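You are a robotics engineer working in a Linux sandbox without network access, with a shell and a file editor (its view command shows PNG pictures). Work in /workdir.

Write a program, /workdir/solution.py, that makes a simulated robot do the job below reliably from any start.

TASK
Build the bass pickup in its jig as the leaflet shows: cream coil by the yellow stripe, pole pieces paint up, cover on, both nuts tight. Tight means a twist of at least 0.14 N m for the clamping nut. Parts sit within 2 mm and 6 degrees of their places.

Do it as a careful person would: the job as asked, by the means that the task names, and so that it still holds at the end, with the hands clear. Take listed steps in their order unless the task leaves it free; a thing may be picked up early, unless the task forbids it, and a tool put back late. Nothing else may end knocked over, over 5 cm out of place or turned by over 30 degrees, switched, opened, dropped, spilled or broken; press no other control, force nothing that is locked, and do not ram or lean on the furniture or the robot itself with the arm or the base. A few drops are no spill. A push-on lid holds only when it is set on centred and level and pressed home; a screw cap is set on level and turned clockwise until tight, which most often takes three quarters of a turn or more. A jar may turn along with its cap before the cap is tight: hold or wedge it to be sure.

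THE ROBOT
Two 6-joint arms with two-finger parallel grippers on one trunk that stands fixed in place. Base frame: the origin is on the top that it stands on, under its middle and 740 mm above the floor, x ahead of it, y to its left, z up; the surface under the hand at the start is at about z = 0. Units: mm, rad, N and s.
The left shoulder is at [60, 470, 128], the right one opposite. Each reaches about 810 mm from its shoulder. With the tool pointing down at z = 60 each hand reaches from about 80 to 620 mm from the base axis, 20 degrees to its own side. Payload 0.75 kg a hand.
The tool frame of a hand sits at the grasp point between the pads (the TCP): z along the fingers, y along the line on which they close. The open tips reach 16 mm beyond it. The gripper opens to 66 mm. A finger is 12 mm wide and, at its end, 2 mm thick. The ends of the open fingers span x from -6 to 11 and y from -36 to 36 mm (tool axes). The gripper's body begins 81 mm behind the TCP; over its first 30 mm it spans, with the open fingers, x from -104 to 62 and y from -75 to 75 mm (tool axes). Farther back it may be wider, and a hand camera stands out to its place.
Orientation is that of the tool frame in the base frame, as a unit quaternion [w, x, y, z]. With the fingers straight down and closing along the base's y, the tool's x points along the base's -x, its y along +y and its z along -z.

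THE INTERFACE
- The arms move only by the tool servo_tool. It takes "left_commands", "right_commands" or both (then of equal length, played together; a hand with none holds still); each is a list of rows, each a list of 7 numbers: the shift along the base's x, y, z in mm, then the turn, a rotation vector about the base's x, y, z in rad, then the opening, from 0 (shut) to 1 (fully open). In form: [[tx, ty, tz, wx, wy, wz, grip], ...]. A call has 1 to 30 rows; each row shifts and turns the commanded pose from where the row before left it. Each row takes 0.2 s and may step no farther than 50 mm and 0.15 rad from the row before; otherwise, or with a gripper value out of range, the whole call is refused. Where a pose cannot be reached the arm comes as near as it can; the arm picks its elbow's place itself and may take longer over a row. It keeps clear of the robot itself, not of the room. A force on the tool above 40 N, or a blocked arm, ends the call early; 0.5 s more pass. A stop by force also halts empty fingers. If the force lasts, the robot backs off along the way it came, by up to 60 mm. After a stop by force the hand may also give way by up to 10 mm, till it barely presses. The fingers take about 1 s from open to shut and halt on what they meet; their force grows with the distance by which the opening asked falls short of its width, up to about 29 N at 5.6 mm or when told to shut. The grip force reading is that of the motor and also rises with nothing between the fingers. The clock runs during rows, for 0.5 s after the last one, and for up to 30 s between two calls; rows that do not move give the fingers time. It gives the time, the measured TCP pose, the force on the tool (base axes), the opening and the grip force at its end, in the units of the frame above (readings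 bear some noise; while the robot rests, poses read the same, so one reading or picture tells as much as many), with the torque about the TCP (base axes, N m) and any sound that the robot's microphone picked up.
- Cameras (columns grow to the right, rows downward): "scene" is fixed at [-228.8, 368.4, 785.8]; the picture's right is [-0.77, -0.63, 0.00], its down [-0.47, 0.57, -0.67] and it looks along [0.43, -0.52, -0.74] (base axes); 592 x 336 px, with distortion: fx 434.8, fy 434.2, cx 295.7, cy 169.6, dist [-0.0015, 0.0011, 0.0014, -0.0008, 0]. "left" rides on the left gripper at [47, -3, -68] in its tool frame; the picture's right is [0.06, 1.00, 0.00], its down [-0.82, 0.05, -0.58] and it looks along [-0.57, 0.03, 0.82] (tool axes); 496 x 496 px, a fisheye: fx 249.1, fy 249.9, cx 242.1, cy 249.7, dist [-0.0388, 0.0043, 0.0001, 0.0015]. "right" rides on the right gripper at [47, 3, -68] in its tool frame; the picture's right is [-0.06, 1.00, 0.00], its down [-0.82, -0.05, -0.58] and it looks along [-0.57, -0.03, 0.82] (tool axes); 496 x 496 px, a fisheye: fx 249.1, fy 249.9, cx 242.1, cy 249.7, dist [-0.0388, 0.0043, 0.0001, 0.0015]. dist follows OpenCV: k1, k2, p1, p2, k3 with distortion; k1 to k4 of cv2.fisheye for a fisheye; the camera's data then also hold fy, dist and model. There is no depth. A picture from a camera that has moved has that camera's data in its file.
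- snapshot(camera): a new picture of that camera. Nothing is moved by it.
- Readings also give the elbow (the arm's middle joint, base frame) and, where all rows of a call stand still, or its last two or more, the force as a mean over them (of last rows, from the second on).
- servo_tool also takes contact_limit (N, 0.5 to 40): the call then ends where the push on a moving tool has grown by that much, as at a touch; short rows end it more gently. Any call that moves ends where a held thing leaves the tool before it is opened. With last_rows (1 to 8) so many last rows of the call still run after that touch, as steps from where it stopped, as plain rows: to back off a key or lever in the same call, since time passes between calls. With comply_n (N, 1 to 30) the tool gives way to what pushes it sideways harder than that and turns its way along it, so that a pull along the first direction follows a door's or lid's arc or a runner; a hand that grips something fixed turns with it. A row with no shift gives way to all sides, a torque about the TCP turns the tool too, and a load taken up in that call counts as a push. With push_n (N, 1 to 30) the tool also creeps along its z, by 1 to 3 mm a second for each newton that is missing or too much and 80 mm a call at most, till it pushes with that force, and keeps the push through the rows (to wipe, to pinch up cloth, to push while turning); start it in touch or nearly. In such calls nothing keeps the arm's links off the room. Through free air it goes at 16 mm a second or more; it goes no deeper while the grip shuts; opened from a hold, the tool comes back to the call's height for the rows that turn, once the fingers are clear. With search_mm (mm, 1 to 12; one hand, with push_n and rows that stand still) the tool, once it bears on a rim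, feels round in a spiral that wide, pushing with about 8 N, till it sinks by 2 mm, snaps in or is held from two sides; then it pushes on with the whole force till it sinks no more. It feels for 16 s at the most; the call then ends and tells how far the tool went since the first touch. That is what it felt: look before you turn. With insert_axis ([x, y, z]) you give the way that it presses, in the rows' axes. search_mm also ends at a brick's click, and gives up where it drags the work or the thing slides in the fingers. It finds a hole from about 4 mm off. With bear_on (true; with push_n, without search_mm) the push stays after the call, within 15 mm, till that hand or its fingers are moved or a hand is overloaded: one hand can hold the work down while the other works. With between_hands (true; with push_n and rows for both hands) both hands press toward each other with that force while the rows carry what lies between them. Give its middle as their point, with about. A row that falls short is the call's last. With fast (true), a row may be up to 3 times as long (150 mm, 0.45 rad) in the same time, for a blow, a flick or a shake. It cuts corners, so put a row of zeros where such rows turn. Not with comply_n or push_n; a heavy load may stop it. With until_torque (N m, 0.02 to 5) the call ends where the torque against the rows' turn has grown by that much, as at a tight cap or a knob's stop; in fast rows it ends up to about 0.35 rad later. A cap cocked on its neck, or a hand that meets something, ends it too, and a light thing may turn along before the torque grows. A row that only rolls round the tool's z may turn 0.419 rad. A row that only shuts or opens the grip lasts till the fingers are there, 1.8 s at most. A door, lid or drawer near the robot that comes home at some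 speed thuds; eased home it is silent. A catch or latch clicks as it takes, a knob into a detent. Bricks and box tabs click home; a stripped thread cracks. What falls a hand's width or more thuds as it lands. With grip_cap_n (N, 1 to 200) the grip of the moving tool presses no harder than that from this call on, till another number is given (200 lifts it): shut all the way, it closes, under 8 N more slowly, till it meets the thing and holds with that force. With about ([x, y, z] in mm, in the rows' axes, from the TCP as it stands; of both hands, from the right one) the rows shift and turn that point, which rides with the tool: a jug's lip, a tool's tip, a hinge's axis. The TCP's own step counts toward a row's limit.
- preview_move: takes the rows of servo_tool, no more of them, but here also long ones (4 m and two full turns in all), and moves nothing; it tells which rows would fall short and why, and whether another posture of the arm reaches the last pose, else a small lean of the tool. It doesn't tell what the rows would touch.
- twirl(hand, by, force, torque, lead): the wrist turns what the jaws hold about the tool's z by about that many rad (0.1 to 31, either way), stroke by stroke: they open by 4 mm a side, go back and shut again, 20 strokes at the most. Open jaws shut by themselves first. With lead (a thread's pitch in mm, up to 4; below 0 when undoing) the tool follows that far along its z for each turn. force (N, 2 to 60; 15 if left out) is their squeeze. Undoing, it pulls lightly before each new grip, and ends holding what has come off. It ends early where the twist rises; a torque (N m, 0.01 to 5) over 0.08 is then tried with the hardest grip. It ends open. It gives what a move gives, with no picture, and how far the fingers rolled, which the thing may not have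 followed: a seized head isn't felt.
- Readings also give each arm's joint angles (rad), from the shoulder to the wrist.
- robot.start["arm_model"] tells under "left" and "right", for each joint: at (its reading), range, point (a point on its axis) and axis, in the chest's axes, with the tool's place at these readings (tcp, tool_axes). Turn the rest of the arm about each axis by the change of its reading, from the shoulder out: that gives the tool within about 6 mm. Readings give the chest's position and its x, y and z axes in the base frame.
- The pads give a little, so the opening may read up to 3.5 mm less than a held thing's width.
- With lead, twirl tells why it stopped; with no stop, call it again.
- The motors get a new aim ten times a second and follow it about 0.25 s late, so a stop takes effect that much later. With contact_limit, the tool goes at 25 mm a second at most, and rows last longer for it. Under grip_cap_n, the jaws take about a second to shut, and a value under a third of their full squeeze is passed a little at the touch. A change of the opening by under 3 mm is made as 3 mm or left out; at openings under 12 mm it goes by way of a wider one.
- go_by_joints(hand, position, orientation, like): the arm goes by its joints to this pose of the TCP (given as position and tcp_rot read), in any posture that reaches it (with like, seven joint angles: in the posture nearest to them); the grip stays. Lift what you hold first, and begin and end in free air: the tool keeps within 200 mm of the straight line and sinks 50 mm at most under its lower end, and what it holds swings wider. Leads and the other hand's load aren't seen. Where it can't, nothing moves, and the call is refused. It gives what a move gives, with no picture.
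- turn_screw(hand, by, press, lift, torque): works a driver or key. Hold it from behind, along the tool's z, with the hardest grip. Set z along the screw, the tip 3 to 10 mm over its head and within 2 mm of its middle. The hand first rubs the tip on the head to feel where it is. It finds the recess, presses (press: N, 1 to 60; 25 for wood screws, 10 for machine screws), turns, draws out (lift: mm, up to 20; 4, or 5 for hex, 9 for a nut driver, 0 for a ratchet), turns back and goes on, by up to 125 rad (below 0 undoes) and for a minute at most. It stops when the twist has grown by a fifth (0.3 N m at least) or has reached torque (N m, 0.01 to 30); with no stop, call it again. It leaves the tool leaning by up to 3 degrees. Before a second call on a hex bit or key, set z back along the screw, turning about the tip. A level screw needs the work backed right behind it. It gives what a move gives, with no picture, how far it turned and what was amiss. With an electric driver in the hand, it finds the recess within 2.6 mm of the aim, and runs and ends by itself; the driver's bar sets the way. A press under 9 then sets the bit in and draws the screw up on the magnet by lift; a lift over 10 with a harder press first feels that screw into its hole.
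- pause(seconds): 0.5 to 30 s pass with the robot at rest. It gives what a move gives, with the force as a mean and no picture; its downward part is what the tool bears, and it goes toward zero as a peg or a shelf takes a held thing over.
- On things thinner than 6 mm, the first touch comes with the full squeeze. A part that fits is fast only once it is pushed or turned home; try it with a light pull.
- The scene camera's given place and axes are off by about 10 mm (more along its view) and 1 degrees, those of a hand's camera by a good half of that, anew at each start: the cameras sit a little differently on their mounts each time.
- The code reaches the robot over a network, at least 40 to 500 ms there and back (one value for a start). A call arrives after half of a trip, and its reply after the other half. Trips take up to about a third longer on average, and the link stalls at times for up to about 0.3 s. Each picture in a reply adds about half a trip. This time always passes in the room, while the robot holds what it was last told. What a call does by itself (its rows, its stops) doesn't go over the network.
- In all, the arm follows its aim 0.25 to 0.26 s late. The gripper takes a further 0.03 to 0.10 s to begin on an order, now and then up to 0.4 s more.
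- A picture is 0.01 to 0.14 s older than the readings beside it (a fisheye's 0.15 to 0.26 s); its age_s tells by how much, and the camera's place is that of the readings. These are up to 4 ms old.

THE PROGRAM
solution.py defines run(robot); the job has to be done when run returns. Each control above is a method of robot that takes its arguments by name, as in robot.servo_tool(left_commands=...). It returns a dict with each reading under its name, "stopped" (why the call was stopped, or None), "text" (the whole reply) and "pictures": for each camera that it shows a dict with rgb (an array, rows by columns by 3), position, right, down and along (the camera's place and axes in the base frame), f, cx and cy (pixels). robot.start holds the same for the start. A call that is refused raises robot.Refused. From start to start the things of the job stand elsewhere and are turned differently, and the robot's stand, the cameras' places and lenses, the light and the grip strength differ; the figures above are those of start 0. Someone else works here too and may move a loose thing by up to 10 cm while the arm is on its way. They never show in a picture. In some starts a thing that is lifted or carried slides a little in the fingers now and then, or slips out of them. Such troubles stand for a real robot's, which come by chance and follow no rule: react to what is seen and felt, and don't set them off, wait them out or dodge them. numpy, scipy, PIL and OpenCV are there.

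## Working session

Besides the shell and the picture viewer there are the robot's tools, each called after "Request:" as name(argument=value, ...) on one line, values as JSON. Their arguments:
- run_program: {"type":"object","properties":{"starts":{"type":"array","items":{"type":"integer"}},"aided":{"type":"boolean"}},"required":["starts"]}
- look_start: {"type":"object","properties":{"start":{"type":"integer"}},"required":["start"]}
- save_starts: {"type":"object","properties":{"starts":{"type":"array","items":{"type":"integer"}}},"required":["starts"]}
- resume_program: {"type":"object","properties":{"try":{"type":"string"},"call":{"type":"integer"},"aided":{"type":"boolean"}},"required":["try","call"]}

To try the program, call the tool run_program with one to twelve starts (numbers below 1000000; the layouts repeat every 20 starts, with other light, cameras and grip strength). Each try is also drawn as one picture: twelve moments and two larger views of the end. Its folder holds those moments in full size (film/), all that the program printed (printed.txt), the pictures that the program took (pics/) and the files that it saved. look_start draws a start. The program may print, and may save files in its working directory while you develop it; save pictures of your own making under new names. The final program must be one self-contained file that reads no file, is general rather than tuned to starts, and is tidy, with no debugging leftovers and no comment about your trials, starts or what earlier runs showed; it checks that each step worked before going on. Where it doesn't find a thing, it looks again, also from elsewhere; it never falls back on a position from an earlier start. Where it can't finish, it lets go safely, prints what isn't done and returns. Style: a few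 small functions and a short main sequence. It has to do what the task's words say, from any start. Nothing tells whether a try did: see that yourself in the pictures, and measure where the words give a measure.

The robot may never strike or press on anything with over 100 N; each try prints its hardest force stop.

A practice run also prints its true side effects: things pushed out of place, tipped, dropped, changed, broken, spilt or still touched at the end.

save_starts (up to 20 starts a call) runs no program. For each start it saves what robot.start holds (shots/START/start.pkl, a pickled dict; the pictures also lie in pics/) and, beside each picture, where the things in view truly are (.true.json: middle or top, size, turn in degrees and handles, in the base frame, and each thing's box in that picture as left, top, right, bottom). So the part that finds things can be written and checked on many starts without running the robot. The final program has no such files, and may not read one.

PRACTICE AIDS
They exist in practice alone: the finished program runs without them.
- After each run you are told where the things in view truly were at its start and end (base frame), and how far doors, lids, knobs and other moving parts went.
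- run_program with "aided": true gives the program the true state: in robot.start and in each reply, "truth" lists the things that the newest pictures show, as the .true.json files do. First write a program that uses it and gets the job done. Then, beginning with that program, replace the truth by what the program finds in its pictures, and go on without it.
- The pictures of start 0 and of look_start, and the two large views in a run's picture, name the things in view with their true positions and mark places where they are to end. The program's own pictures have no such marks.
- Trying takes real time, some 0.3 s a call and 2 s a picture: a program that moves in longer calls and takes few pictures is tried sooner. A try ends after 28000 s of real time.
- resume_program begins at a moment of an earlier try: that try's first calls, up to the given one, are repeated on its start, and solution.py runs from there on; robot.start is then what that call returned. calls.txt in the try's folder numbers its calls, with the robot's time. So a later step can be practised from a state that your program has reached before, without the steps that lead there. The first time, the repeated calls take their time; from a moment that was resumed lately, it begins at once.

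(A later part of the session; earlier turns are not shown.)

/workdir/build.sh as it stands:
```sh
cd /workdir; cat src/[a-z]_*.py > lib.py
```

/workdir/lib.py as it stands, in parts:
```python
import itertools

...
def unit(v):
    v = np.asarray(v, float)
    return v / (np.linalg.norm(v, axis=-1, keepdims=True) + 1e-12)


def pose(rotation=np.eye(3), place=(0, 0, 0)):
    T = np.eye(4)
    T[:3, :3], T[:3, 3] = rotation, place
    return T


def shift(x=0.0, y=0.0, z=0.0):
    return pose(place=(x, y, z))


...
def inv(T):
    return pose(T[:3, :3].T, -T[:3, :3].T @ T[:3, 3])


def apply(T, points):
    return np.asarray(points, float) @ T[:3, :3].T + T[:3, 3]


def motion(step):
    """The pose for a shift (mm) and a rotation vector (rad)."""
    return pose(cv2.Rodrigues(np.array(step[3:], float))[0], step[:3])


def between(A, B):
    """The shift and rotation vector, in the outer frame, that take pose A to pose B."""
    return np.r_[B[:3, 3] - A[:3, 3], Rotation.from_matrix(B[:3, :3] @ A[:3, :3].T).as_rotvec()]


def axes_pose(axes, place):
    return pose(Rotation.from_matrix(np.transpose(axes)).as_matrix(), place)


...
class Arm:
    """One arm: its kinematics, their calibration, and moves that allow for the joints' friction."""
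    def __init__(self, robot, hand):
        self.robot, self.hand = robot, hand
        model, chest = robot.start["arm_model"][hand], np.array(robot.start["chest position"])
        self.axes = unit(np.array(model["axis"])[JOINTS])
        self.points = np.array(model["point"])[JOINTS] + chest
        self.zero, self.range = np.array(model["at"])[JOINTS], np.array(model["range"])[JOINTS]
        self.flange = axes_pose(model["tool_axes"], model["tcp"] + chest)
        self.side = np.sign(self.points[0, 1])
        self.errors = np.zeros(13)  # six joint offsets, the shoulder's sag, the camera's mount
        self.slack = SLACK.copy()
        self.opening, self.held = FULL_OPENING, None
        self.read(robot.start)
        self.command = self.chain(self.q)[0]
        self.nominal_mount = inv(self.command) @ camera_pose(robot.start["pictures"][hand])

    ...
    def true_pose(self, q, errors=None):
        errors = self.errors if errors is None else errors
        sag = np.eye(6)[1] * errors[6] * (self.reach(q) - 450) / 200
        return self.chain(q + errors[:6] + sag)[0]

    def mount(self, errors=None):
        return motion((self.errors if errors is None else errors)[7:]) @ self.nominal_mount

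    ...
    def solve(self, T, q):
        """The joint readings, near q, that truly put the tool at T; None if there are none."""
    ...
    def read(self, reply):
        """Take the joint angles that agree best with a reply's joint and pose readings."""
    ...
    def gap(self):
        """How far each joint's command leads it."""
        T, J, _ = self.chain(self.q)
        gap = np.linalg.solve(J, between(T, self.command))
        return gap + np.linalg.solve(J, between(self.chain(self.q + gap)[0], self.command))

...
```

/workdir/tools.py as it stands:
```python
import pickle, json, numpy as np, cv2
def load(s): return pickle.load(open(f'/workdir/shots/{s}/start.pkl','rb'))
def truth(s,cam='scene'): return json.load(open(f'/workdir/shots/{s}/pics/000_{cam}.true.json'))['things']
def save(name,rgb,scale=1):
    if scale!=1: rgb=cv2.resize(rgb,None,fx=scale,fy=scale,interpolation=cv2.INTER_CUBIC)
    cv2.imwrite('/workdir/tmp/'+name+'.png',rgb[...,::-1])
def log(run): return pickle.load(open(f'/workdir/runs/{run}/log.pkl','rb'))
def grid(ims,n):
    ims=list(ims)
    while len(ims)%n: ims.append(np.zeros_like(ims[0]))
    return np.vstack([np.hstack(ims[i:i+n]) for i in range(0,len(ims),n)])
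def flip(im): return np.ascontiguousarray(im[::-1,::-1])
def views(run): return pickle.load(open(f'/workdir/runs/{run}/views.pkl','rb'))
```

View /workdir/tmp/a.png

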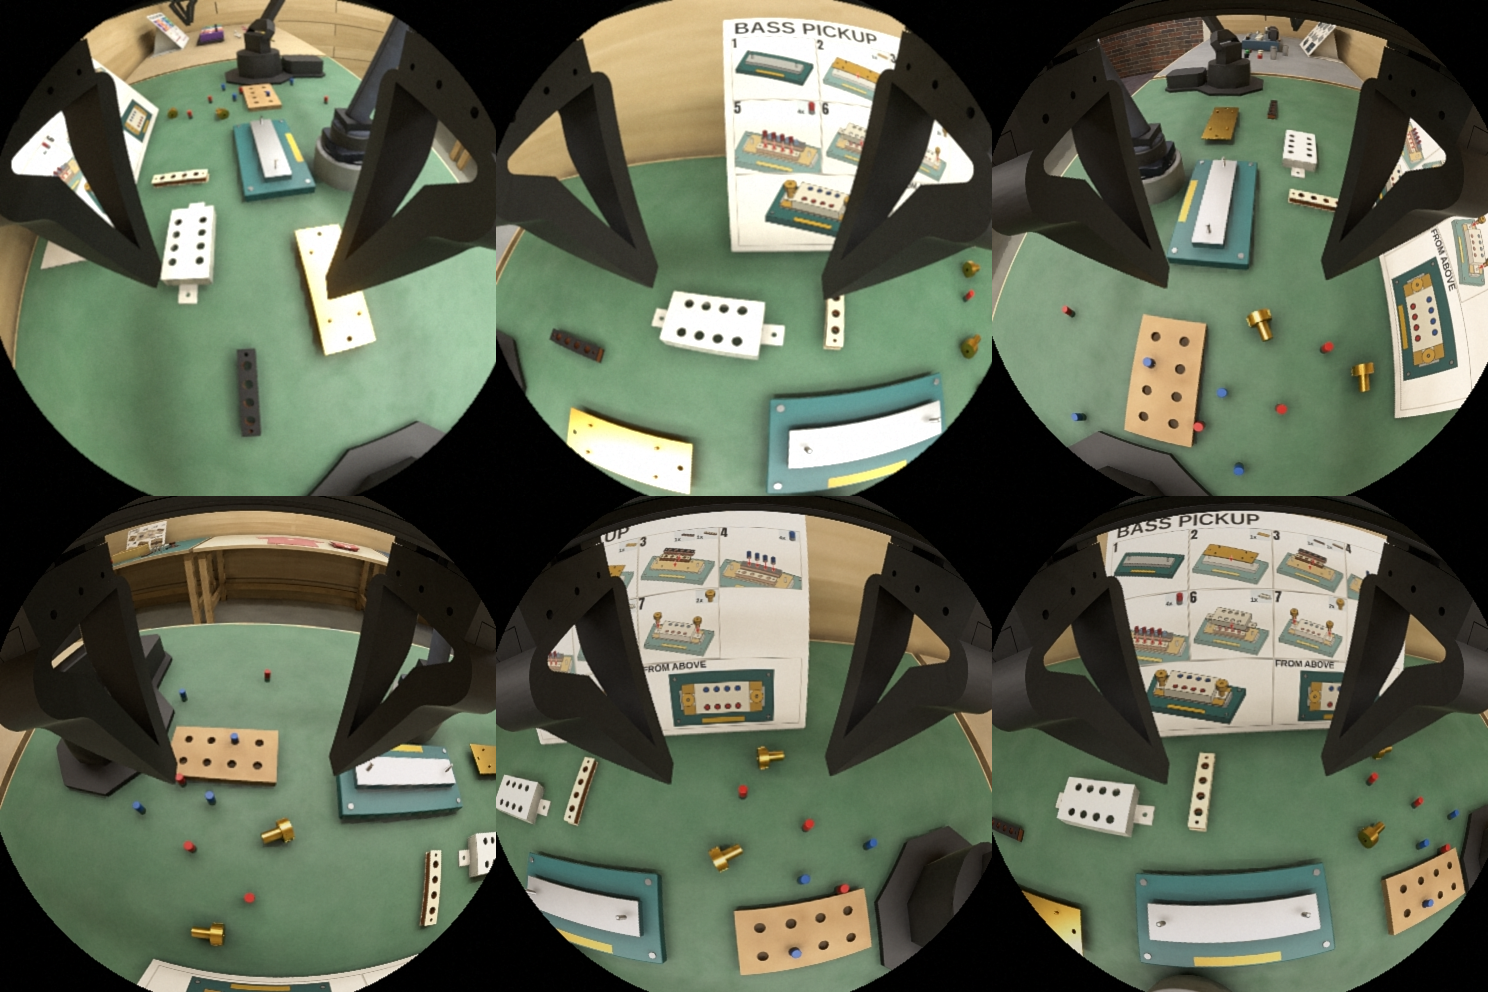

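Request:
run_program(starts=[26,29,30,34,36,38,27])

```text
start 26: the program ran to its end; ended at 141 s after 59 calls; force stops 0; side effects: none; picture: runs/013_start26/film.png
truly, at the start (base frame, mm): pickup baseplate middle [233.0, 185.0, 18.0], turned -90.0 degrees; pickup coil middle [280.0, 81.0, 6.0], turned 173.0 degrees; pole piece middle [297.0, -226.0, 5.0], turned 93.0 degrees; pole piece middle [108.0, -327.0, 10.0], turned -88.0 degrees; pole piece middle [166.0, -201.0, 10.0], turned -10.0 degrees; pole piece middle [222.0, -300.0, 14.0], turned 134.0 degrees; pickup coil middle [268.0, 339.0, 6.0], turned 155.0 degrees; pole piece middle [346.0, -77.0, 10.0], turned -162.0 degrees; pole piece middle [77.0, -249.0, 10.0], turned -102.0 degrees; pole piece middle [180.0, -158.0, 10.0], turned 106.0 degrees; pole piece middle [254.0, -300.0, 14.0], turned -90.0 degrees; pickup cover middle [376.0, 272.0, 10.0], turned 79.0 degrees; clamping nut middle [433.0, -166.0, 15.0], turned -109.0 degrees; clamping nut middle [403.0, -268.0, 11.0], turned -140.0 degrees; leaflet middle [590.0, -115.0, 133.0], turned -81.0 degrees
truly, at the end (base frame, mm): pickup baseplate middle [233.0, 185.0, 18.0], turned -90.0 degrees; pickup coil middle [280.0, 81.0, 6.0], turned 173.0 degrees; pole piece middle [297.0, -226.0, 5.0], turned 93.0 degrees; pole piece middle [108.0, -327.0, 10.0], turned -88.0 degrees; pole piece middle [166.0, -201.0, 10.0], turned -10.0 degrees; pole piece middle [222.0, -300.0, 14.0], turned 134.0 degrees; pickup coil middle [268.0, 339.0, 6.0], turned 155.0 degrees; pole piece middle [346.0, -77.0, 10.0], turned -162.0 degrees; pole piece middle [77.0, -249.0, 10.0], turned -102.0 degrees; pole piece middle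 [180.0, -158.0, 10.0], turned 106.0 degrees; pole piece middle [254.0, -300.0, 14.0], turned -90.0 degrees; pickup cover middle [376.0, 272.0, 10.0], turned 79.0 degrees; clamping nut middle [433.0, -166.0, 15.0], turned -109.0 degrees; clamping nut middle [403.0, -268.0, 11.0], turned -140.0 degrees
0.8717948717948718 [239. -55.]
0.9270833333333334 [268. -68.]

start 29: the program ran to its end; ended at 127 s after 60 calls; force stops 0; side effects: none; picture: runs/013_start29/film.png
truly, at the start (base frame, mm): pickup baseplate middle [133.0, 235.0, 18.0], turned -90.0 degrees; pickup coil middle [80.0, 51.0, 6.0], turned 82.0 degrees; pole piece middle [154.0, -190.0, 14.0], turned -166.0 degrees; pole piece middle [97.0, -223.0, 10.0], turned -22.0 degrees; pole piece middle [-32.0, -101.0, 10.0], turned -162.0 degrees; pole piece middle [154.0, -280.0, 14.0], turned -90.0 degrees; pickup coil middle [178.0, 349.0, 6.0], turned -5.0 degrees; pole piece middle [133.0, -104.0, 10.0], turned 35.0 degrees; pole piece middle [23.0, -165.0, 10.0], turned 82.0 degrees; pole piece middle [207.0, -146.0, 10.0], turned 40.0 degrees; pole piece middle [41.0, -216.0, 10.0], turned -20.0 degrees; pickup cover middle [304.0, 224.0, 10.0], turned 95.0 degrees; clamping nut middle [266.0, -142.0, 11.0], turned -102.0 degrees; clamping nut middle [369.0, -278.0, 11.0], turned 75.0 degrees; leaflet middle [475.0, -20.0, 133.0], turned -94.0 degrees
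truly, at the end (base frame, mm): pickup baseplate middle [133.0, 235.0, 18.0], turned -90.0 degrees; pickup coil middle [80.0, 51.0, 6.0], turned 82.0 degrees; pole piece middle [154.0, -190.0, 14.0], turned -166.0 degrees; pole piece middle [97.0, -223.0, 10.0], turned -22.0 degrees; pole piece middle [-32.0, -101.0, 10.0], turned -162.0 degrees; pole piece middle [154.0, -280.0, 14.0], turned -90.0 degrees; pickup coil middle [178.0, 349.0, 6.0], turned -5.0 degrees; pole piece middle [133.0, -104.0, 10.0], turned 35.0 degrees; pole piece middle [23.0, -165.0, 10.0], turned 82.0 degrees; pole piece middle [207.0, -146.0, 10.0], turned 40.0 degrees; pole piece middle [41.0, -216.0, 10.0], turned -20.0 degrees; pickup cover middle [304.0, 224.0, 10.0], turned 95.0 degrees; clamping nut middle [266.0, -142.0, 11.0], turned -102.0 degrees; clamping nut middle [369.0, -278.0, 11.0], turned 75.0 degrees
0.9285714285714286 [147.  -4.]
0.9285714285714286 [151.   9.]

start 30: the program ran to its end; ended at 134 s after 59 calls; force stops 0; side effects: none; picture: runs/013_start30/film.png
truly, at the start (base frame, mm): pickup baseplate middle [133.0, 185.0, 18.0], turned -90.0 degrees; pickup coil middle [206.0, 109.0, 6.0], turned -131.0 degrees; pole piece middle [36.0, -207.0, 10.0], turned -116.0 degrees; pole piece middle [191.0, -404.0, 10.0], turned 70.0 degrees; pole piece middle [-4.0, -238.0, 10.0], turned 63.0 degrees; pole piece middle [9.0, -289.0, 10.0], turned -138.0 degrees; pickup coil middle [175.0, 325.0, 6.0], turned -117.0 degrees; pole piece middle [47.0, -270.0, 10.0], turned 28.0 degrees; pole piece middle [236.0, -296.0, 10.0], turned -121.0 degrees; pole piece middle [63.0, -62.0, 10.0], turned -147.0 degrees; pole piece middle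 [183.0, -289.0, 10.0], turned 154.0 degrees; pickup cover middle [348.0, 212.0, 10.0], turned 59.0 degrees; clamping nut middle [261.0, -224.0, 11.0], turned -135.0 degrees; clamping nut middle [254.0, -345.0, 11.0], turned 103.0 degrees; leaflet middle [406.0, -102.0, 133.0], turned -89.0 degrees
truly, at the end (base frame, mm): pickup baseplate middle [133.0, 185.0, 18.0], turned -90.0 degrees; pickup coil middle [206.0, 109.0, 6.0], turned -131.0 degrees; pole piece middle [36.0, -207.0, 10.0], turned -116.0 degrees; pole piece middle [191.0, -404.0, 10.0], turned 70.0 degrees; pole piece middle [-4.0, -238.0, 10.0], turned 63.0 degrees; pole piece middle [9.0, -289.0, 10.0], turned -138.0 degrees; pickup coil middle [175.0, 325.0, 6.0], turned -117.0 degrees; pole piece middle [47.0, -270.0, 10.0], turned 28.0 degrees; pole piece middle [236.0, -296.0, 10.0], turned -121.0 degrees; pole piece middle [63.0, -62.0, 10.0], turned -147.0 degrees; pole piece middle [183.0, -289.0, 10.0], turned 154.0 degrees; pickup cover middle [348.0, 212.0, 10.0], turned 59.0 degrees; clamping nut middle [261.0, -224.0, 11.0], turned -135.0 degrees; clamping nut middle [254.0, -345.0, 11.0], turned 103.0 degrees; leaflet middle [406.0, -102.0, 133.0], turned -89.0 degrees
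0.935064935064935 [170. -39.]
0.9253246753246753 [152. -67.]

start 34: the program ran to its end; ended at 139 s after 59 calls; force stops 0; side effects: none; picture: runs/013_start34/film.png
truly, at the start (base frame, mm): pickup baseplate middle [183.0, 285.0, 18.0], turned -90.0 degrees; pickup coil middle [302.0, 229.0, 6.0], turned 87.0 degrees; pole piece middle [143.0, -134.0, 10.0], turned -109.0 degrees; pole piece middle [70.0, -115.0, 10.0], turned -47.0 degrees; pole piece middle [71.0, 6.0, 10.0], turned 42.0 degrees; pole piece middle [204.0, -230.0, 14.0], turned -90.0 degrees; pickup coil middle [327.0, 424.0, 6.0], turned 15.0 degrees; pole piece middle [15.0, -79.0, 10.0], turned 154.0 degrees; pole piece middle [251.0, -277.0, 10.0], turned 167.0 degrees; pole piece middle [242.0, -76.0, 10.0], turned 123.0 degrees; pole piece middle [263.0, -140.0, 10.0], turned 147.0 degrees; pickup cover middle [439.0, 315.0, 10.0], turned -8.0 degrees; clamping nut middle [369.0, -69.0, 11.0], turned 95.0 degrees; clamping nut middle [311.0, -83.0, 11.0], turned 128.0 degrees; leaflet middle [522.0, -17.0, 133.0], turned -88.0 degrees
truly, at the end (base frame, mm): pickup baseplate middle [183.0, 285.0, 18.0], turned -90.0 degrees; pickup coil middle [302.0, 229.0, 6.0], turned 87.0 degrees; pole piece middle [143.0, -134.0, 10.0], turned -109.0 degrees; pole piece middle [70.0, -115.0, 10.0], turned -47.0 degrees; pole piece middle [71.0, 6.0, 10.0], turned 42.0 degrees; pole piece middle [204.0, -230.0, 14.0], turned -90.0 degrees; pickup coil middle [327.0, 424.0, 6.0], turned 15.0 degrees; pole piece middle [15.0, -79.0, 10.0], turned 154.0 degrees; pole piece middle [251.0, -277.0, 10.0], turned 167.0 degrees; pole piece middle [242.0, -76.0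, 10.0], turned 123.0 degrees; pole piece middle [263.0, -140.0, 10.0], turned 147.0 degrees; pickup cover middle [439.0, 315.0, 10.0], turned -8.0 degrees; clamping nut middle [369.0, -69.0, 11.0], turned 95.0 degrees; clamping nut middle [311.0, -83.0, 11.0], turned 128.0 degrees
0.961038961038961 [216.  38.]
0.9342105263157895 [224.  47.]

start 36: the program ran to its end; ended at 125 s after 58 calls; force stops 0; side effects: none; picture: runs/013_start36/film.png
truly, at the start (base frame, mm): pickup baseplate middle [233.0, 235.0, 18.0], turned -90.0 degrees; pickup coil middle [281.0, 128.0, 6.0], turned -6.0 degrees; pole piece middle [104.0, -157.0, 10.0], turned -21.0 degrees; pole piece middle [114.0, -198.0, 10.0], turned 154.0 degrees; pole piece middle [148.0, -142.0, 10.0], turned 43.0 degrees; pole piece middle [128.0, -239.0, 10.0], turned -136.0 degrees; pickup coil middle [318.0, 220.0, 6.0], turned -52.0 degrees; pole piece middle [170.0, -52.0, 10.0], turned 35.0 degrees; pole piece middle [196.0, -260.0, 10.0], turned 158.0 degrees; pole piece middle [165.0, -183.0, 10.0], turned -71.0 degrees; pole piece middle [179.0, -296.0, 5.0], turned 95.0 degrees; pickup cover middle [436.0, 222.0, 10.0], turned -70.0 degrees; clamping nut middle [309.0, -162.0, 11.0], turned -76.0 degrees; clamping nut middle [314.0, -257.0, 11.0], turned -64.0 degrees; leaflet middle [496.0, -113.0, 133.0], turned -82.0 degrees
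truly, at the end (base frame, mm): pickup baseplate middle [233.0, 235.0, 18.0], turned -90.0 degrees; pickup coil middle [281.0, 128.0, 6.0], turned -6.0 degrees; pole piece middle [104.0, -157.0, 10.0], turned -21.0 degrees; pole piece middle [114.0, -198.0, 10.0], turned 154.0 degrees; pole piece middle [148.0, -142.0, 10.0], turned 43.0 degrees; pole piece middle [128.0, -239.0, 10.0], turned -136.0 degrees; pickup coil middle [318.0, 220.0, 6.0], turned -52.0 degrees; pole piece middle [170.0, -52.0, 10.0], turned 35.0 degrees; pole piece middle [196.0, -260.0, 10.0], turned 158.0 degrees; pole piece middle [165.0, -183.0, 10.0], turned -71.0 degrees; pole piece middle [179.0, -296.0, 5.0], turned 95.0 degrees; pickup cover middle [436.0, 222.0, 10.0], turned -70.0 degrees; clamping nut middle [309.0, -162.0, 11.0], turned -76.0 degrees; clamping nut middle [314.0, -257.0, 11.0], turned -64.0 degrees; leaflet middle [496.0, -113.0, 133.0], turned -82.0 degrees
0.9166666666666666 [262.  -7.]
0.9464285714285714 [283.  11.]

start 38: the program ran to its end; ended at 132 s after 60 calls; force stops 0; side effects: none; picture: runs/013_start38/film.png
truly, at the start (base frame, mm): pickup baseplate middle [83.0, 235.0, 18.0], turned -90.0 degrees; pickup coil middle [208.0, 132.0, 6.0], turned 140.0 degrees; pole piece middle [-7.0, -145.0, 10.0], turned 33.0 degrees; pole piece middle [72.0, -250.0, 14.0], turned -90.0 degrees; pole piece middle [57.0, -140.0, 10.0], turned -86.0 degrees; pole piece middle [275.0, -179.0, 10.0], turned -154.0 degrees; pickup coil middle [170.0, 357.0, 6.0], turned 95.0 degrees; pole piece middle [104.0, -145.0, 5.0], turned -169.0 degrees; pole piece middle [-4.0, -344.0, 10.0], turned -124.0 degrees; pole piece middle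 [30.0, -127.0, 10.0], turned -89.0 degrees; pole piece middle [-68.0, -267.0, 10.0], turned -85.0 degrees; pickup cover middle [341.0, 244.0, 10.0], turned -135.0 degrees; clamping nut middle [275.0, -132.0, 11.0], turned 50.0 degrees; clamping nut middle [217.0, -267.0, 11.0], turned 177.0 degrees; leaflet middle [440.0, -74.0, 133.0], turned -96.0 degrees
truly, at the end (base frame, mm): pickup baseplate middle [83.0, 235.0, 18.0], turned -90.0 degrees; pickup coil middle [208.0, 132.0, 6.0], turned 140.0 degrees; pole piece middle [-7.0, -145.0, 10.0], turned 33.0 degrees; pole piece middle [72.0, -250.0, 14.0], turned -90.0 degrees; pole piece middle [57.0, -140.0, 10.0], turned -86.0 degrees; pole piece middle [275.0, -179.0, 10.0], turned -154.0 degrees; pickup coil middle [170.0, 357.0, 6.0], turned 95.0 degrees; pole piece middle [104.0, -145.0, 5.0], turned -169.0 degrees; pole piece middle [-4.0, -344.0, 10.0], turned -124.0 degrees; pole piece middle [30.0, -127.0, 10.0], turned -89.0 degrees; pole piece middle [-68.0, -267.0, 10.0], turned -85.0 degrees; pickup cover middle [341.0, 244.0, 10.0], turned -135.0 degrees; clamping nut middle [275.0, -132.0, 11.0], turned 50.0 degrees; clamping nut middle [217.0, -267.0, 11.0], turned 177.0 degrees; leaflet middle [440.0, -74.0, 133.0], turned -96.0 degrees
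0.9407114624505929 [114.   5.]
0.9535714285714286 [125.   2.]

start 27: the program ran to its end; ended at 142 s after 58 calls; force stops 0; side effects: none; picture: runs/013_start27/film.png
truly, at the start (base frame, mm): pickup baseplate middle [283.0, 235.0, 18.0], turned -90.0 degrees; pickup coil middle [381.0, 165.0, 6.0], turned 162.0 degrees; pole piece middle [362.0, -178.0, 10.0], turned -61.0 degrees; pole piece middle [272.0, -250.0, 14.0], turned -90.0 degrees; pole piece middle [304.0, -220.0, 14.0], turned -90.0 degrees; pole piece middle [365.0, -352.0, 10.0], turned -14.0 degrees; pickup coil middle [436.0, 353.0, 6.0], turned 170.0 degrees; pole piece middle [342.0, -125.0, 10.0], turned -4.0 degrees; pole piece middle [272.0, -280.0, 14.0], turned -90.0 degrees; pole piece middle [304.0, -190.0, 14.0], turned -90.0 degrees; pole piece middle [304.0, -250.0, 14.0], turned -90.0 degrees; pickup cover middle [487.0, 208.0, 10.0], turned -94.0 degrees; clamping nut middle [395.0, -126.0, 11.0], turned 42.0 degrees; clamping nut middle [462.0, -223.0, 11.0], turned -155.0 degrees; leaflet middle [649.0, -71.0, 133.0], turned -87.0 degrees
truly, at the end (base frame, mm): pickup baseplate middle [283.0, 235.0, 18.0], turned -90.0 degrees; pickup coil middle [381.0, 165.0, 6.0], turned 162.0 degrees; pole piece middle [362.0, -178.0, 10.0], turned -61.0 degrees; pole piece middle [272.0, -250.0, 14.0], turned -90.0 degrees; pole piece middle [304.0, -220.0, 14.0], turned -90.0 degrees; pole piece middle [365.0, -352.0, 10.0], turned -14.0 degrees; pickup coil middle [436.0, 353.0, 6.0], turned 170.0 degrees; pole piece middle [342.0, -125.0, 10.0], turned -4.0 degrees; pole piece middle [272.0, -280.0, 14.0], turned -90.0 degrees; pole piece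 middle [304.0, -190.0, 14.0], turned -90.0 degrees; pole piece middle [304.0, -250.0, 14.0], turned -90.0 degrees; pickup cover middle [487.0, 208.0, 10.0], turned -94.0 degrees; clamping nut middle [395.0, -126.0, 11.0], turned 42.0 degrees; clamping nut middle [462.0, -223.0, 11.0], turned -155.0 degrees
0.9344262295081968 [318.   6.]
0.9342105263157895 [304. -14.]
```

```bash
cd /workdir; cat > t.py <<'E'
from tools import *
from collections import Counter
C=Counter()
for s in range(20):
    T={}
    for cam in ('scene','left','right'):
        for t in truth(s,cam): T[(t['name'],tuple(t['centre']))]=t
    for t in T.values():
        C[t['name'],t['tilt'],t['centre'][2]]+=1
print(C)
L=views('013_start26')['log']; L2=views('013_start29')['log']; L3=views('013_start38')['log']
save('a',grid([cv2.resize(flip(l[i]['pic']['rgb'])[220:470,60:440],None,fx=2,fy=2,interpolation=cv2.INTER_CUBIC) for l,i in ((L,15),(L,18),(L2,13),(L3,13))],2))
E
python t.py
```

```text
Counter({('pole piece', 0, 10.0): 125, ('pickup coil', 0, 6.0): 40, ('clamping nut', 90, 11.0): 38, ('pole piece', 0, 14.0): 22, ('pickup baseplate', 0, 18.0): 20, ('pickup cover', 0, 10.0): 20, ('leaflet', 0, 133.0): 20, ('pole piece', 90, 5.0): 3, ('clamping nut', 0, 15.0): 1})
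```

View /workdir/tmp/a.png

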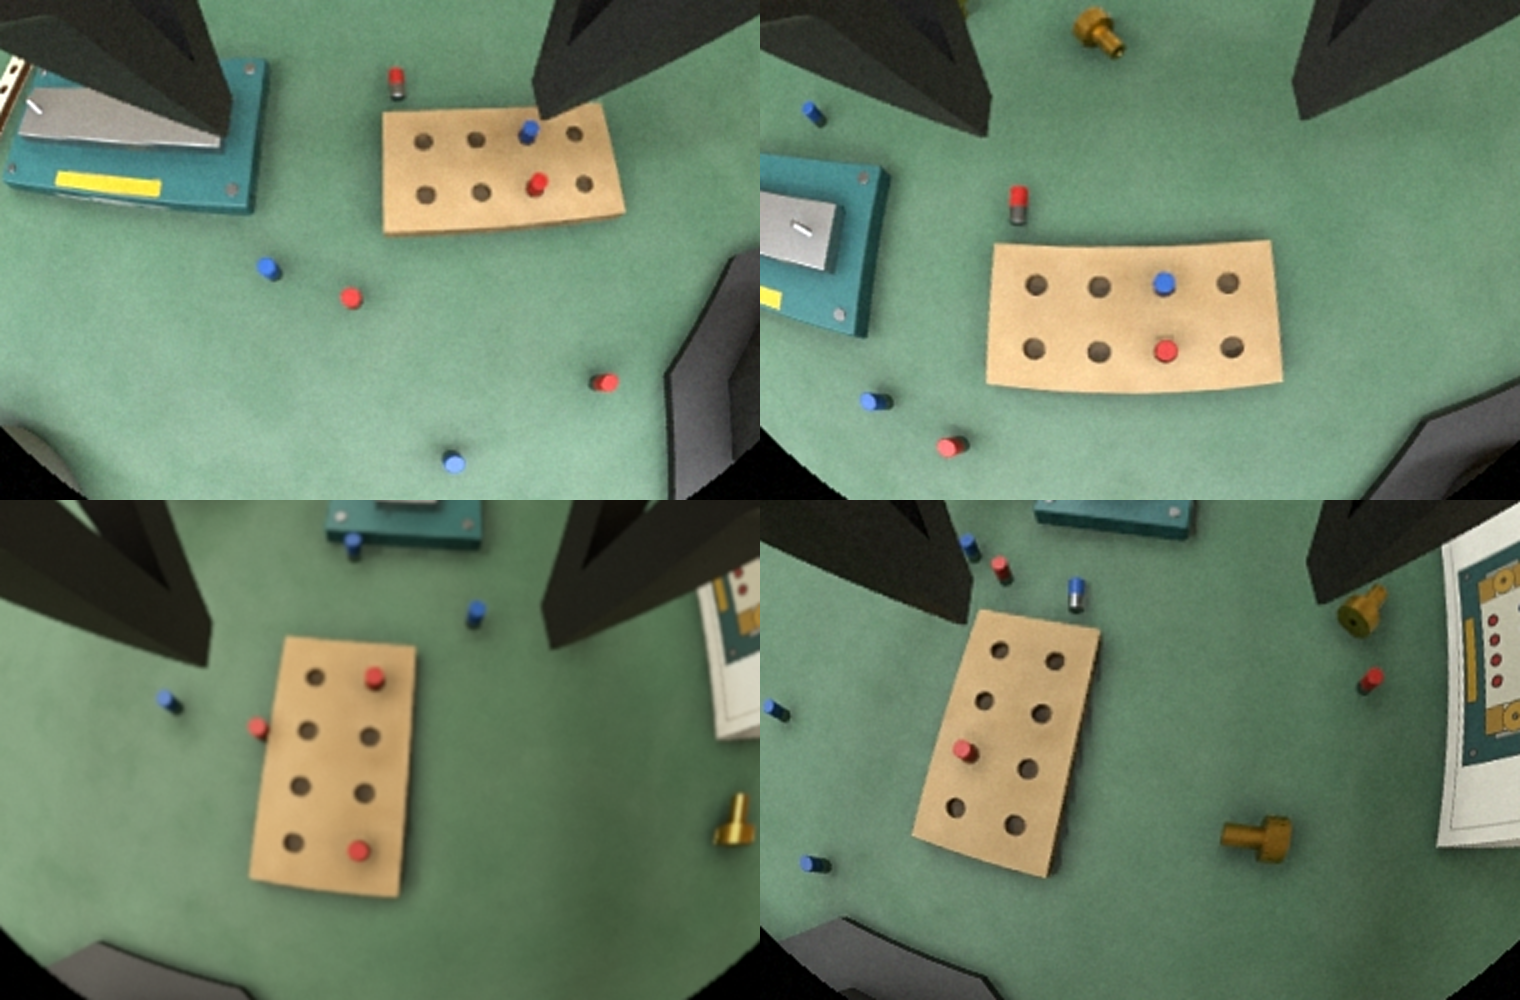

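```bash
cd /workdir && rm src/c_vision.py && cat > src/c_shapes.py <<'E'


# -------------------------------------------------------------------- shapes

BOTH = (-1, 1)
BLOCK_TOP, STUD_TOP, STUD_Y = 28.0, 42.0, 63.0
PLATE_TOP, COIL_X, COIL_TOP, HOLE_YS = 2.0, 16.5, 12.0, (-28.5, -9.5, 9.5, 28.5)
POLE_LENGTH, NUT_LENGTH = 20.0, 30.0


class Shape:
    """A thing's edges, for fitting it to pictures, and the boxes and drums that it fills."""

    def __init__(self):
        self.points, self.tangents, self.boxes, self.drums = np.zeros((0, 3)), np.zeros((0, 3)), [], []

    def add(self, points, tangents):
        self.points, self.tangents = np.vstack([self.points, points]), np.vstack([self.tangents, tangents])

    def line(self, a, b, count):
        self.add(np.linspace(a, b, count + 2)[1:-1], np.tile(unit(np.subtract(b, a)), (count, 1)))

    def ring(self, x, y, z, radius, count=14):
        way = circle(count)
        self.add([x, y, z] + radius * way, np.cross(Z, way))

    def outline(self, x0, x1, y0, y1, z):
        for y in (y0, y1):
            self.line((x0, y, z), (x1, y, z), int((x1 - x0) / 4) + 2)
        for x in (x0, x1):
            self.line((x, y0, z), (x, y1, z), int((y1 - y0) / 4) + 2)

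    def block(self, half_x, half_y, top):
        self.outline(-half_x, half_x, -half_y, half_y, top)
        self.boxes.append(np.array([[-half_x, -half_y, 0], [half_x, half_y, top]]))

    def drum(self, radius, bottom, top, count=20):
        self.ring(0, 0, top, radius, count)
        self.ring(0, 0, bottom, radius, count)
        self.drums.append((radius, bottom, top))

    def edges(self, eye):
        """Edge points and their directions, with the drums' outlines as seen from the eye."""
        points, tangents = [self.points], [self.tangents]
        for radius, bottom, top in self.drums:
            spread = np.arccos(min(radius / (np.hypot(*eye[:2]) + 1e-9), 1))
            for angle in np.arctan2(eye[1], eye[0]) + spread * np.array(BOTH):
                side = radius * np.cos(angle), radius * np.sin(angle)
                points.append(np.linspace([*side, bottom], [*side, top], 9)[1:-1])
                tangents.append(np.tile(Z, (7, 1)))
        return np.vstack(points), np.vstack(tangents)

    def hides(self, eye, points, margin=-0.15):
        """Which points the thing hides from the eye."""
        ray = points - eye + 1e-9
        hidden = np.zeros(len(points), bool)
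        for low, high in self.boxes:
            a, b = (low - margin - eye) / ray, (high + margin - eye) / ray
            enter, leave = np.minimum(a, b).max(1), np.maximum(a, b).min(1)
            hidden |= (enter < leave) & (enter < 1) & (leave > 0)
        for radius, bottom, top in self.drums:
            square, half = (ray[:, :2] ** 2).sum(1), ray[:, :2] @ eye[:2]
            root = np.sqrt(np.maximum(half ** 2 - square * (eye[:2] @ eye[:2] - (radius + margin) ** 2), 0))
            a, b = (bottom - margin - eye[2]) / ray[:, 2], (top + margin - eye[2]) / ray[:, 2]
            enter = np.maximum((-half - root) / square, np.minimum(a, b))
            leave = np.minimum((-half + root) / square, np.maximum(a, b))
            hidden |= (enter < leave) & (enter < 1) & (leave > 0)
        return hidden

    def distance(self, points):
        """How far points lie outside the thing."""
        gaps = [np.abs(points - (low + high) / 2) - (high - low) / 2 for low, high in self.boxes]
        gaps += [np.c_[np.hypot(points[:, 0], points[:, 1]) - radius, np.abs(points[:, 2] - (low + top) / 2) - (top - low) / 2]
                 for radius, low, top in self.drums]
        return np.min([np.linalg.norm(np.maximum(gap, 0), axis=1) + np.minimum(gap.max(1), 0) for gap in gaps], 0)

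    def solids(self):
        """The corner points of each convex piece."""
        return [np.array(list(itertools.product(*box.T))) for box in self.boxes] + [
            np.vstack([radius * circle(16) + z * Z for z in ends]) for radius, *ends in self.drums]


def circle(count):
    angles = np.arange(count) * 2 * np.pi / count
    return np.c_[np.cos(angles), np.sin(angles), np.zeros(count)]


def make_shapes():
    """All shapes stand on z = 0 with their length along y; poles and nuts have their axis along z."""
    shapes = {name: Shape() for name in ("jig", "rack", "plate", "coil", "cover", "pole", "nut")}
    jig, rack, plate, coil, cover, pole, nut = shapes.values()
    jig.block(48.8, 93.6, 15.5)
    jig.block(18.8, 77.5, BLOCK_TOP)
    jig.outline(-47.0, -36.7, -40, 40, 17.4)
    rack.block(35.9, 67.4, 12.2)
    plate.block(28.4, 73, PLATE_TOP)
    coil.block(9.1, 46, COIL_TOP)
    cover.block(28.6, 50.1, 19.1)
    cover.boxes.append(np.array([[-11.1, -73.2, 0], [11.1, 73.2, 2]]))
    for y in HOLE_YS:
        coil.ring(0, y, COIL_TOP, 4.65)
    for end in BOTH:
        plate.ring(0, end * STUD_Y, PLATE_TOP, 2.8)
        coil.ring(0, end * 40, COIL_TOP, 1.95, 8)
        cover.ring(0, end * STUD_Y, 2, 2.76)
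        cover.line((-11.1, end * 73.2, 2), (11.1, end * 73.2, 2), 8)
        for side in BOTH:
            jig.ring(side * 39.9, end * 84.7, 17.8, 3.35, 10)
            plate.ring(side * COIL_X, end * 40, 8.6, 1.4, 6)
            cover.line((side * 11.1, end * 50.1, 2), (side * 11.1, end * 73.2, 2), 8)
            for y in (9.5, 28.5):
                cover.ring(side * COIL_X, end * y, 19.1, 5.1)
            for y in (15, 45):
                rack.ring(side * 16, end * y, 12.2, 5.34, 10)
    pole.drum(4.6, 0, POLE_LENGTH)
    nut.drum(5.0, 0, 20, 12)
    nut.drum(11.0, 20, NUT_LENGTH, 28)
    return shapes


SHAPES = make_shapes()


def finger_edges(width):
    """The sharp edges of both fingers, in the tool frame."""
    fingers = Shape()
    for side in BOTH:
        near, far, far_root, outer, outer_root = (np.array([[7.76, 0, 16], [-1.43, -0.1, 15.9], [-23.5, 6.1, -45.2], [
            8.49, 1.4, 16], [17.9, 22.5, -31.4]]) + width / 2 * Y) * [1, side, 1]
        fingers.line(near, far, 8)
        fingers.line(far, far_root, 24)
        fingers.line(outer, outer_root, 24)
    return fingers


def finger_slices(width, side, count):
    """The corners of one finger's cross-sections from its tip to its root, in the tool frame."""
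    depths, far, near, inner, outer = np.array([[-72, -30, 26, 9, 45], [-44, -23.5, 26, 6.1, 31], [
        -36.7, -20.5, 19, 5.3, 25], [16, -1.5, 8.5, 0, 1.8]]).T
    return np.array([[(np.interp(z, depths, x), side * (width / 2 + np.interp(z, depths, y)), z)
                      for x in (far, near) for y in (inner, outer)] for z in np.linspace(16, -72, count)])
E
cat > src/d_vision.py <<'E'


# -------------------------------------------------------------------- vision


def camera_pose(picture):
    return axes_pose([picture["right"], picture["down"], picture["along"]], picture["position"])


class View:
    """A hand camera's picture, with the posture in which it was taken."""

    def __init__(self, arm, picture):
        self.arm, self.q, self.width = arm, arm.q, arm.width
        self.focal, self.centre = np.array([picture["f"], picture["fy"]]), np.array([picture["cx"], picture["cy"]])
        self.lens = np.r_[picture["dist"][::-1], 1]
        self.image = cv2.GaussianBlur(picture["rgb"].astype(np.float32), (0, 0), 0.7)
        self.rim = cv2.circle(np.zeros(self.image.shape[:2], np.uint8), self.centre.astype(int).tolist(), 256, 1, -1) > 0
        self.update()

    def update(self):
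        """Place the camera by the arm's present calibration and mask out the fingers."""
        self.tool = self.arm.true_pose(self.q)
        self.camera = self.tool @ self.arm.mount()
        pieces = [piece for side in BOTH for slices in [finger_slices(self.width, side, 13)]
                  for piece in np.concatenate([slices[1:], slices[:-1]], 1)]
        fingers = self.silhouette(pieces, inv(self.arm.mount()))
        self.usable = self.rim & (cv2.dilate(fingers.astype(np.uint8), np.ones((5, 5), np.uint8)) == 0)

    def project(self, points):
        across = np.hypot(points[..., 0], points[..., 1]) + 1e-9
        angle = np.arctan2(across, points[..., 2])
        return points[..., :2] * (angle * np.polyval(self.lens, angle ** 2) / across)[..., None] * self.focal + self.centre

    def ground(self, pixels, z):
        """Where the pixels' rays meet the level z."""
        flat = (pixels - self.centre) / self.focal
        bent = angle = np.linalg.norm(flat, axis=-1) + 1e-9
        for _ in range(6):
            angle = bent / np.polyval(self.lens, angle ** 2)
        rays = np.c_[flat * (np.sin(angle) / bent)[:, None], np.cos(angle)] @ self.camera[:3, :3].T
        return self.camera[:3, 3] + rays * ((z - self.camera[2, 3]) / np.minimum(rays[:, 2], -1e-3))[:, None]

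    def sample(self, pixels, image=None):
        pixels = np.asarray(pixels, np.float32).reshape(len(pixels), -1, 2)
        image = self.image if image is None else image.astype(np.float32)
        return cv2.remap(image, pixels[..., 0], pixels[..., 1], cv2.INTER_LINEAR)

    def silhouette(self, solids, T):
        mask = np.zeros(self.rim.shape, np.uint8)
        for corners in solids:
            cv2.fillConvexPoly(mask, cv2.convexHull(np.int32(self.project(apply(T, corners)) * 8)), 1, shift=3)
        return mask > 0

    def tints(self):
        """Log red and blue over green, and log brightness, each against the mat's."""
        light = np.log(self.image + 8)
        tints = np.dstack([light[..., 0] - light[..., 1], light[..., 2] - light[..., 1], light.mean(2)])
        green = self.usable & (tints[..., 0] < -0.08) & (tints[..., 1] < -0.1)
        return np.moveaxis(tints - np.median(tints[green if green.any() else self.rim], 0), 2, 0)

    def match(self, shape, T, reach, others):
        """For each visible edge point, the nearest strong edge across it within reach (pixels)."""
        eye = inv(T)[:3, 3]
        points, tangents = shape.edges(eye)
        pixels = self.project(apply(T, points))
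        shown = ~shape.hides(eye, points) & (self.sample(pixels, self.usable)[:, 0] > 0.99)
        for other, place in others:
            shown &= ~other.hides(inv(place)[:3, 3], apply(inv(place) @ T, points), 0.7)
        if shown.sum() < 10:
            return None
        points, pixels = points[shown], pixels[shown]
        along = unit(self.project(apply(T, points + 0.1 * tangents[shown])) - pixels)
        across, steps = along[:, ::-1] * [-1, 1], np.arange(-reach - 1, reach + 1.1, 0.5)
        line = pixels[:, None] + steps[:, None] * across[:, None]
        profile = sum(self.sample(line + offset * along[:, None]) for offset in (-0.8, 0, 0.8)) / 3
        slope = np.linalg.norm(profile[:, 2:] - profile[:, :-2], axis=-1)
        before, middle, after, steps = slope[:, :-2], slope[:, 1:-1], slope[:, 2:], steps[2:-2]
        merit = ((middle >= after) & (middle > before)) * np.minimum(middle, 25) * np.exp(-(steps / reach) ** 2)
        best = np.arange(len(points)), merit.argmax(1)
        bend = np.minimum(before[best] - 2 * middle[best] + after[best], -1e-6)
        offset = steps[best[1]] + 0.5 * np.clip(0.5 * (before[best] - after[best]) / bend, -1, 1)
        return points, pixels + offset[:, None] * across, across, np.clip((middle[best] - 2) / 8, 0, 1) * (merit[best] > 0)

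    def fit(self, shape, start, play, reaches=(8, 5, 3, 2, 2), others=()):
        """Fit a shape's pose in the camera frame to the picture's edges.

        play is how far (mm, rad; in the shape's frame) it may be from start. others hide it."""
        T, prior = start, np.diag(1 / np.square(play))
        for reach in reaches:
            found = self.match(shape, T, reach, others)
            if found is None:
                return Fit(start, 0.0, 0, np.diag(np.square(play)))
            points, pixels, across, strength = found
            for power in (1, 1, 2):
                seen = apply(T, points)
                error = ((self.project(seen) - pixels) * across).sum(1)
                slope = ((self.project(seen[:, None] + 1e-3 * T[:3, :3].T) - pixels[:, None]) * across[:, None]).sum(2)
                slope = (slope - error[:, None]) / 1e-3
                J = np.c_[slope, np.cross(points, slope)]
                weight = strength / (1 + (4 * error / reach) ** 2) ** power
                H = J.T @ (J * weight[:, None]) + prior
                T = T @ motion(-np.linalg.solve(H, J.T @ (weight * error) + prior @ between(np.eye(4), inv(start) @ T)))
        good = (strength > 0.2) & (np.abs(error) < 0.8)
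        return Fit(T, good.mean(), good.sum(), np.linalg.inv(H))


Fit = collections.namedtuple("Fit", "pose score count spread")
E
sed -i 's/^import itertools$/import collections\nimport itertools/' src/a_geometry.py; sh build.sh
cat > off.py <<'E'
import sys; sys.path.insert(0,'/workdir')
from tools import *
from lib import *
import lib,glob
np.set_printoptions(precision=2,suppress=True,linewidth=200)
RUNS=[r.split('/')[-2] for r in sorted(glob.glob('/workdir/runs/01[23]*/views.pkl'))]
class R: pass
def setup(run):
    D=views(run); r=R(); r.start=D['start']; A={h:Arm(r,h) for h in ('left','right')}; V=[]
    for e in D['log']:
        a=A[e['h']]; a.read(e['r']); V.append(View(a,e['pic'])); V[-1].tag=e['tag']
    return A,V
def all_truth(s):
    T={}
    for cam in ('scene','left','right'):
        for t in truth(s%20,cam): T[(t['name'],tuple(t['centre']))]=t
    return list(T.values())
def overlay(v,items,scale=2):
    im=cv2.resize(v.image.clip(0,255).astype(np.uint8),None,fx=scale,fy=scale,interpolation=cv2.INTER_CUBIC)
    for sh,T in items:
        eye=inv(T)[:3,3]; P,_=sh.edges(eye); P=P[~sh.hides(eye,P)]
        for p in v.project(apply(T,P)):
            if np.abs(p).max()<2000: cv2.circle(im,tuple(np.round(((p+.5)*scale-.5)*16).astype(int).tolist()),14,(255,0,255),-1,cv2.LINE_AA,4)
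    return flip(im)
E
cat > t.py <<'E'
from off import *
import time
ims=[]
for run in RUNS:
    A,V=setup(run)
    for h,a in A.items():
        W=[v for v in V if v.arm is a]; out=[]
        for v in W[:4]:
            v.usable=v.rim; sh=finger_edges(v.width); t=time.time()
            F=[v.fit(sh,inv(shift(*d)@a.nominal_mount),[8,8,8,.015,.015,.015],(12,8,5,3,2)) for d in itertools.product((-8,0,8),repeat=3)]
            f=max(F,key=lambda f:f.count); out.append(np.r_[f.pose[:3,3]-inv(a.nominal_mount)[:3,3],f.score,sum(g.count>f.count-4 for g in F)])
        print(run,h,*out,round(time.time()-t,2))
        a.errors[7:]=between(np.eye(4),inv(f.pose)@inv(a.nominal_mount))
        v=W[3]; v.update(); r,b,l=v.tints(); m=(np.hypot(r,b)>.17)
        im=v.image.astype(np.uint8).copy(); im[~m]=(255,255,255); im[~v.usable]//=2; im[~v.usable,2]+=100; ims.append(flip(im))
save('a',grid(ims[::3],3))
E
OMP_NUM_THREADS=1 python t.py
```

```text
012_start22 left [-0.52 -6.02  3.71  0.99  2.  ] [-0.52 -5.97  3.67  0.99  2.  ] [-0.47 -6.02  3.7   0.97  2.  ] [-0.54 -6.03  3.69  0.99  3.  ] 0.18
012_start22 right [-1.84 -2.86 -7.46  0.99  3.  ] [-1.85 -2.84 -7.5   1.    2.  ] [-1.87 -2.86 -7.46  0.96  2.  ] [-1.84 -2.87 -7.45  0.99  5.  ] 0.16
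012_start23 left [ 4.77 -1.1  -1.36  0.99  3.  ] [ 4.74 -1.03 -1.48  0.96  1.  ] [ 4.79 -1.11 -1.37  0.98  1.  ] [ 4.76 -1.12 -1.33  0.99  4.  ] 0.15
012_start23 right [-0.6   1.6   7.43  0.97  4.  ] [-0.63  1.61  7.45  0.99  2.  ] [-0.64  1.58  7.48  0.9   1.  ] [-0.6   1.59  7.45  1.    4.  ] 0.15
013_start26 left [ 3.4  -0.53  0.5   1.    4.  ] [ 3.36 -0.5   0.49  0.98  4.  ] [ 3.47 -0.51  0.46  0.94  3.  ] [ 3.37 -0.54  0.48  0.96  3.  ] 0.15
013_start26 right [0.46 0.79 8.18 1.   2.  ] [0.47 0.8  8.18 1.   4.  ] [0.43 0.8  8.16 0.96 3.  ] [0.44 0.74 8.34 1.   3.  ] 0.15
013_start27 left [-2.16 -0.53  5.73  1.    5.  ] [-2.18 -0.48  5.64  0.96  4.  ] [-2.12 -0.51  5.68  0.93  4.  ] [-2.17 -0.55  5.75  0.98  4.  ] 0.15
013_start27 right [-2.92 -1.8  -6.04  0.99  1.  ] [-2.91 -1.8  -6.06  0.99  2.  ] [-2.93 -1.8  -6.05  0.96  2.  ] [-2.91 -1.8  -6.05  0.97  1.  ] 0.15
013_start29 left [ 6.39 -6.78 -6.99  0.74  2.  ] [ 6.61 -6.94 -6.53  0.72  2.  ] [ 9.4  -9.27  0.49  0.59  4.  ] [  4.98  -5.66 -10.31   1.     1.  ] 0.15
013_start29 right [ 1.72 -3.43 -1.85  0.99  2.  ] [ 1.76 -3.39 -1.91  1.    2.  ] [ 1.68 -3.42 -1.87  0.95  1.  ] [ 1.76 -3.43 -1.86  0.97  4.  ] 0.15
013_start30 left [ 1.43 -0.78  8.4   0.99  3.  ] [ 1.44 -0.75  8.38  0.99  1.  ] [ 1.45 -0.78  8.42  0.94  1.  ] [ 1.42 -0.78  8.42  1.    3.  ] 0.16
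013_start30 right [-0.55  2.86 -0.84  0.98  4.  ] [-0.63  2.87 -0.77  0.96  3.  ] [-0.61  2.84 -0.82  0.89  3.  ] [-0.55  2.83 -0.77  0.97  3.  ] 0.15
013_start34 left [-5.04 -4.17  6.97  1.    2.  ] [-5.06 -4.15  6.92  0.99  2.  ] [-5.01 -4.15  6.93  0.96  1.  ] [-5.04 -4.2   6.97  0.98  2.  ] 0.15
013_start34 right [-1.72  8.5  -1.81  1.    4.  ] [-1.73  8.53 -1.83  1.    2.  ] [-1.74  8.47 -1.75  0.93  3.  ] [-1.73  8.5  -1.8   1.    4.  ] 0.15
013_start36 left [-0.49 -2.69 -7.3   0.97  1.  ] [-0.52 -2.67 -7.34  1.    2.  ] [-0.46 -2.69 -7.31  0.95  2.  ] [-0.54 -2.66 -7.38  0.99  1.  ] 0.15
013_start36 right [-3.12  5.86  3.15  0.98  4.  ] [-3.1   5.89  3.2   0.99  5.  ] [-3.18  5.86  3.17  0.91  1.  ] [-3.12  5.87  3.17  1.    3.  ] 0.15
013_start38 left [-3.57 -2.61  1.91  0.99  5.  ] [-3.58 -2.54  1.73  0.99  3.  ] [-3.54 -2.61  1.87  0.9   3.  ] [-3.6  -2.62  1.9   1.    5.  ] 0.15
013_start38 right [ 0.92  5.22 -2.92  1.    3.  ] [ 0.89  5.24 -2.93  0.99  2.  ] [ 0.9   5.22 -2.87  0.96  3.  ] [ 0.93  5.22 -2.89  1.    2.  ] 0.15
```

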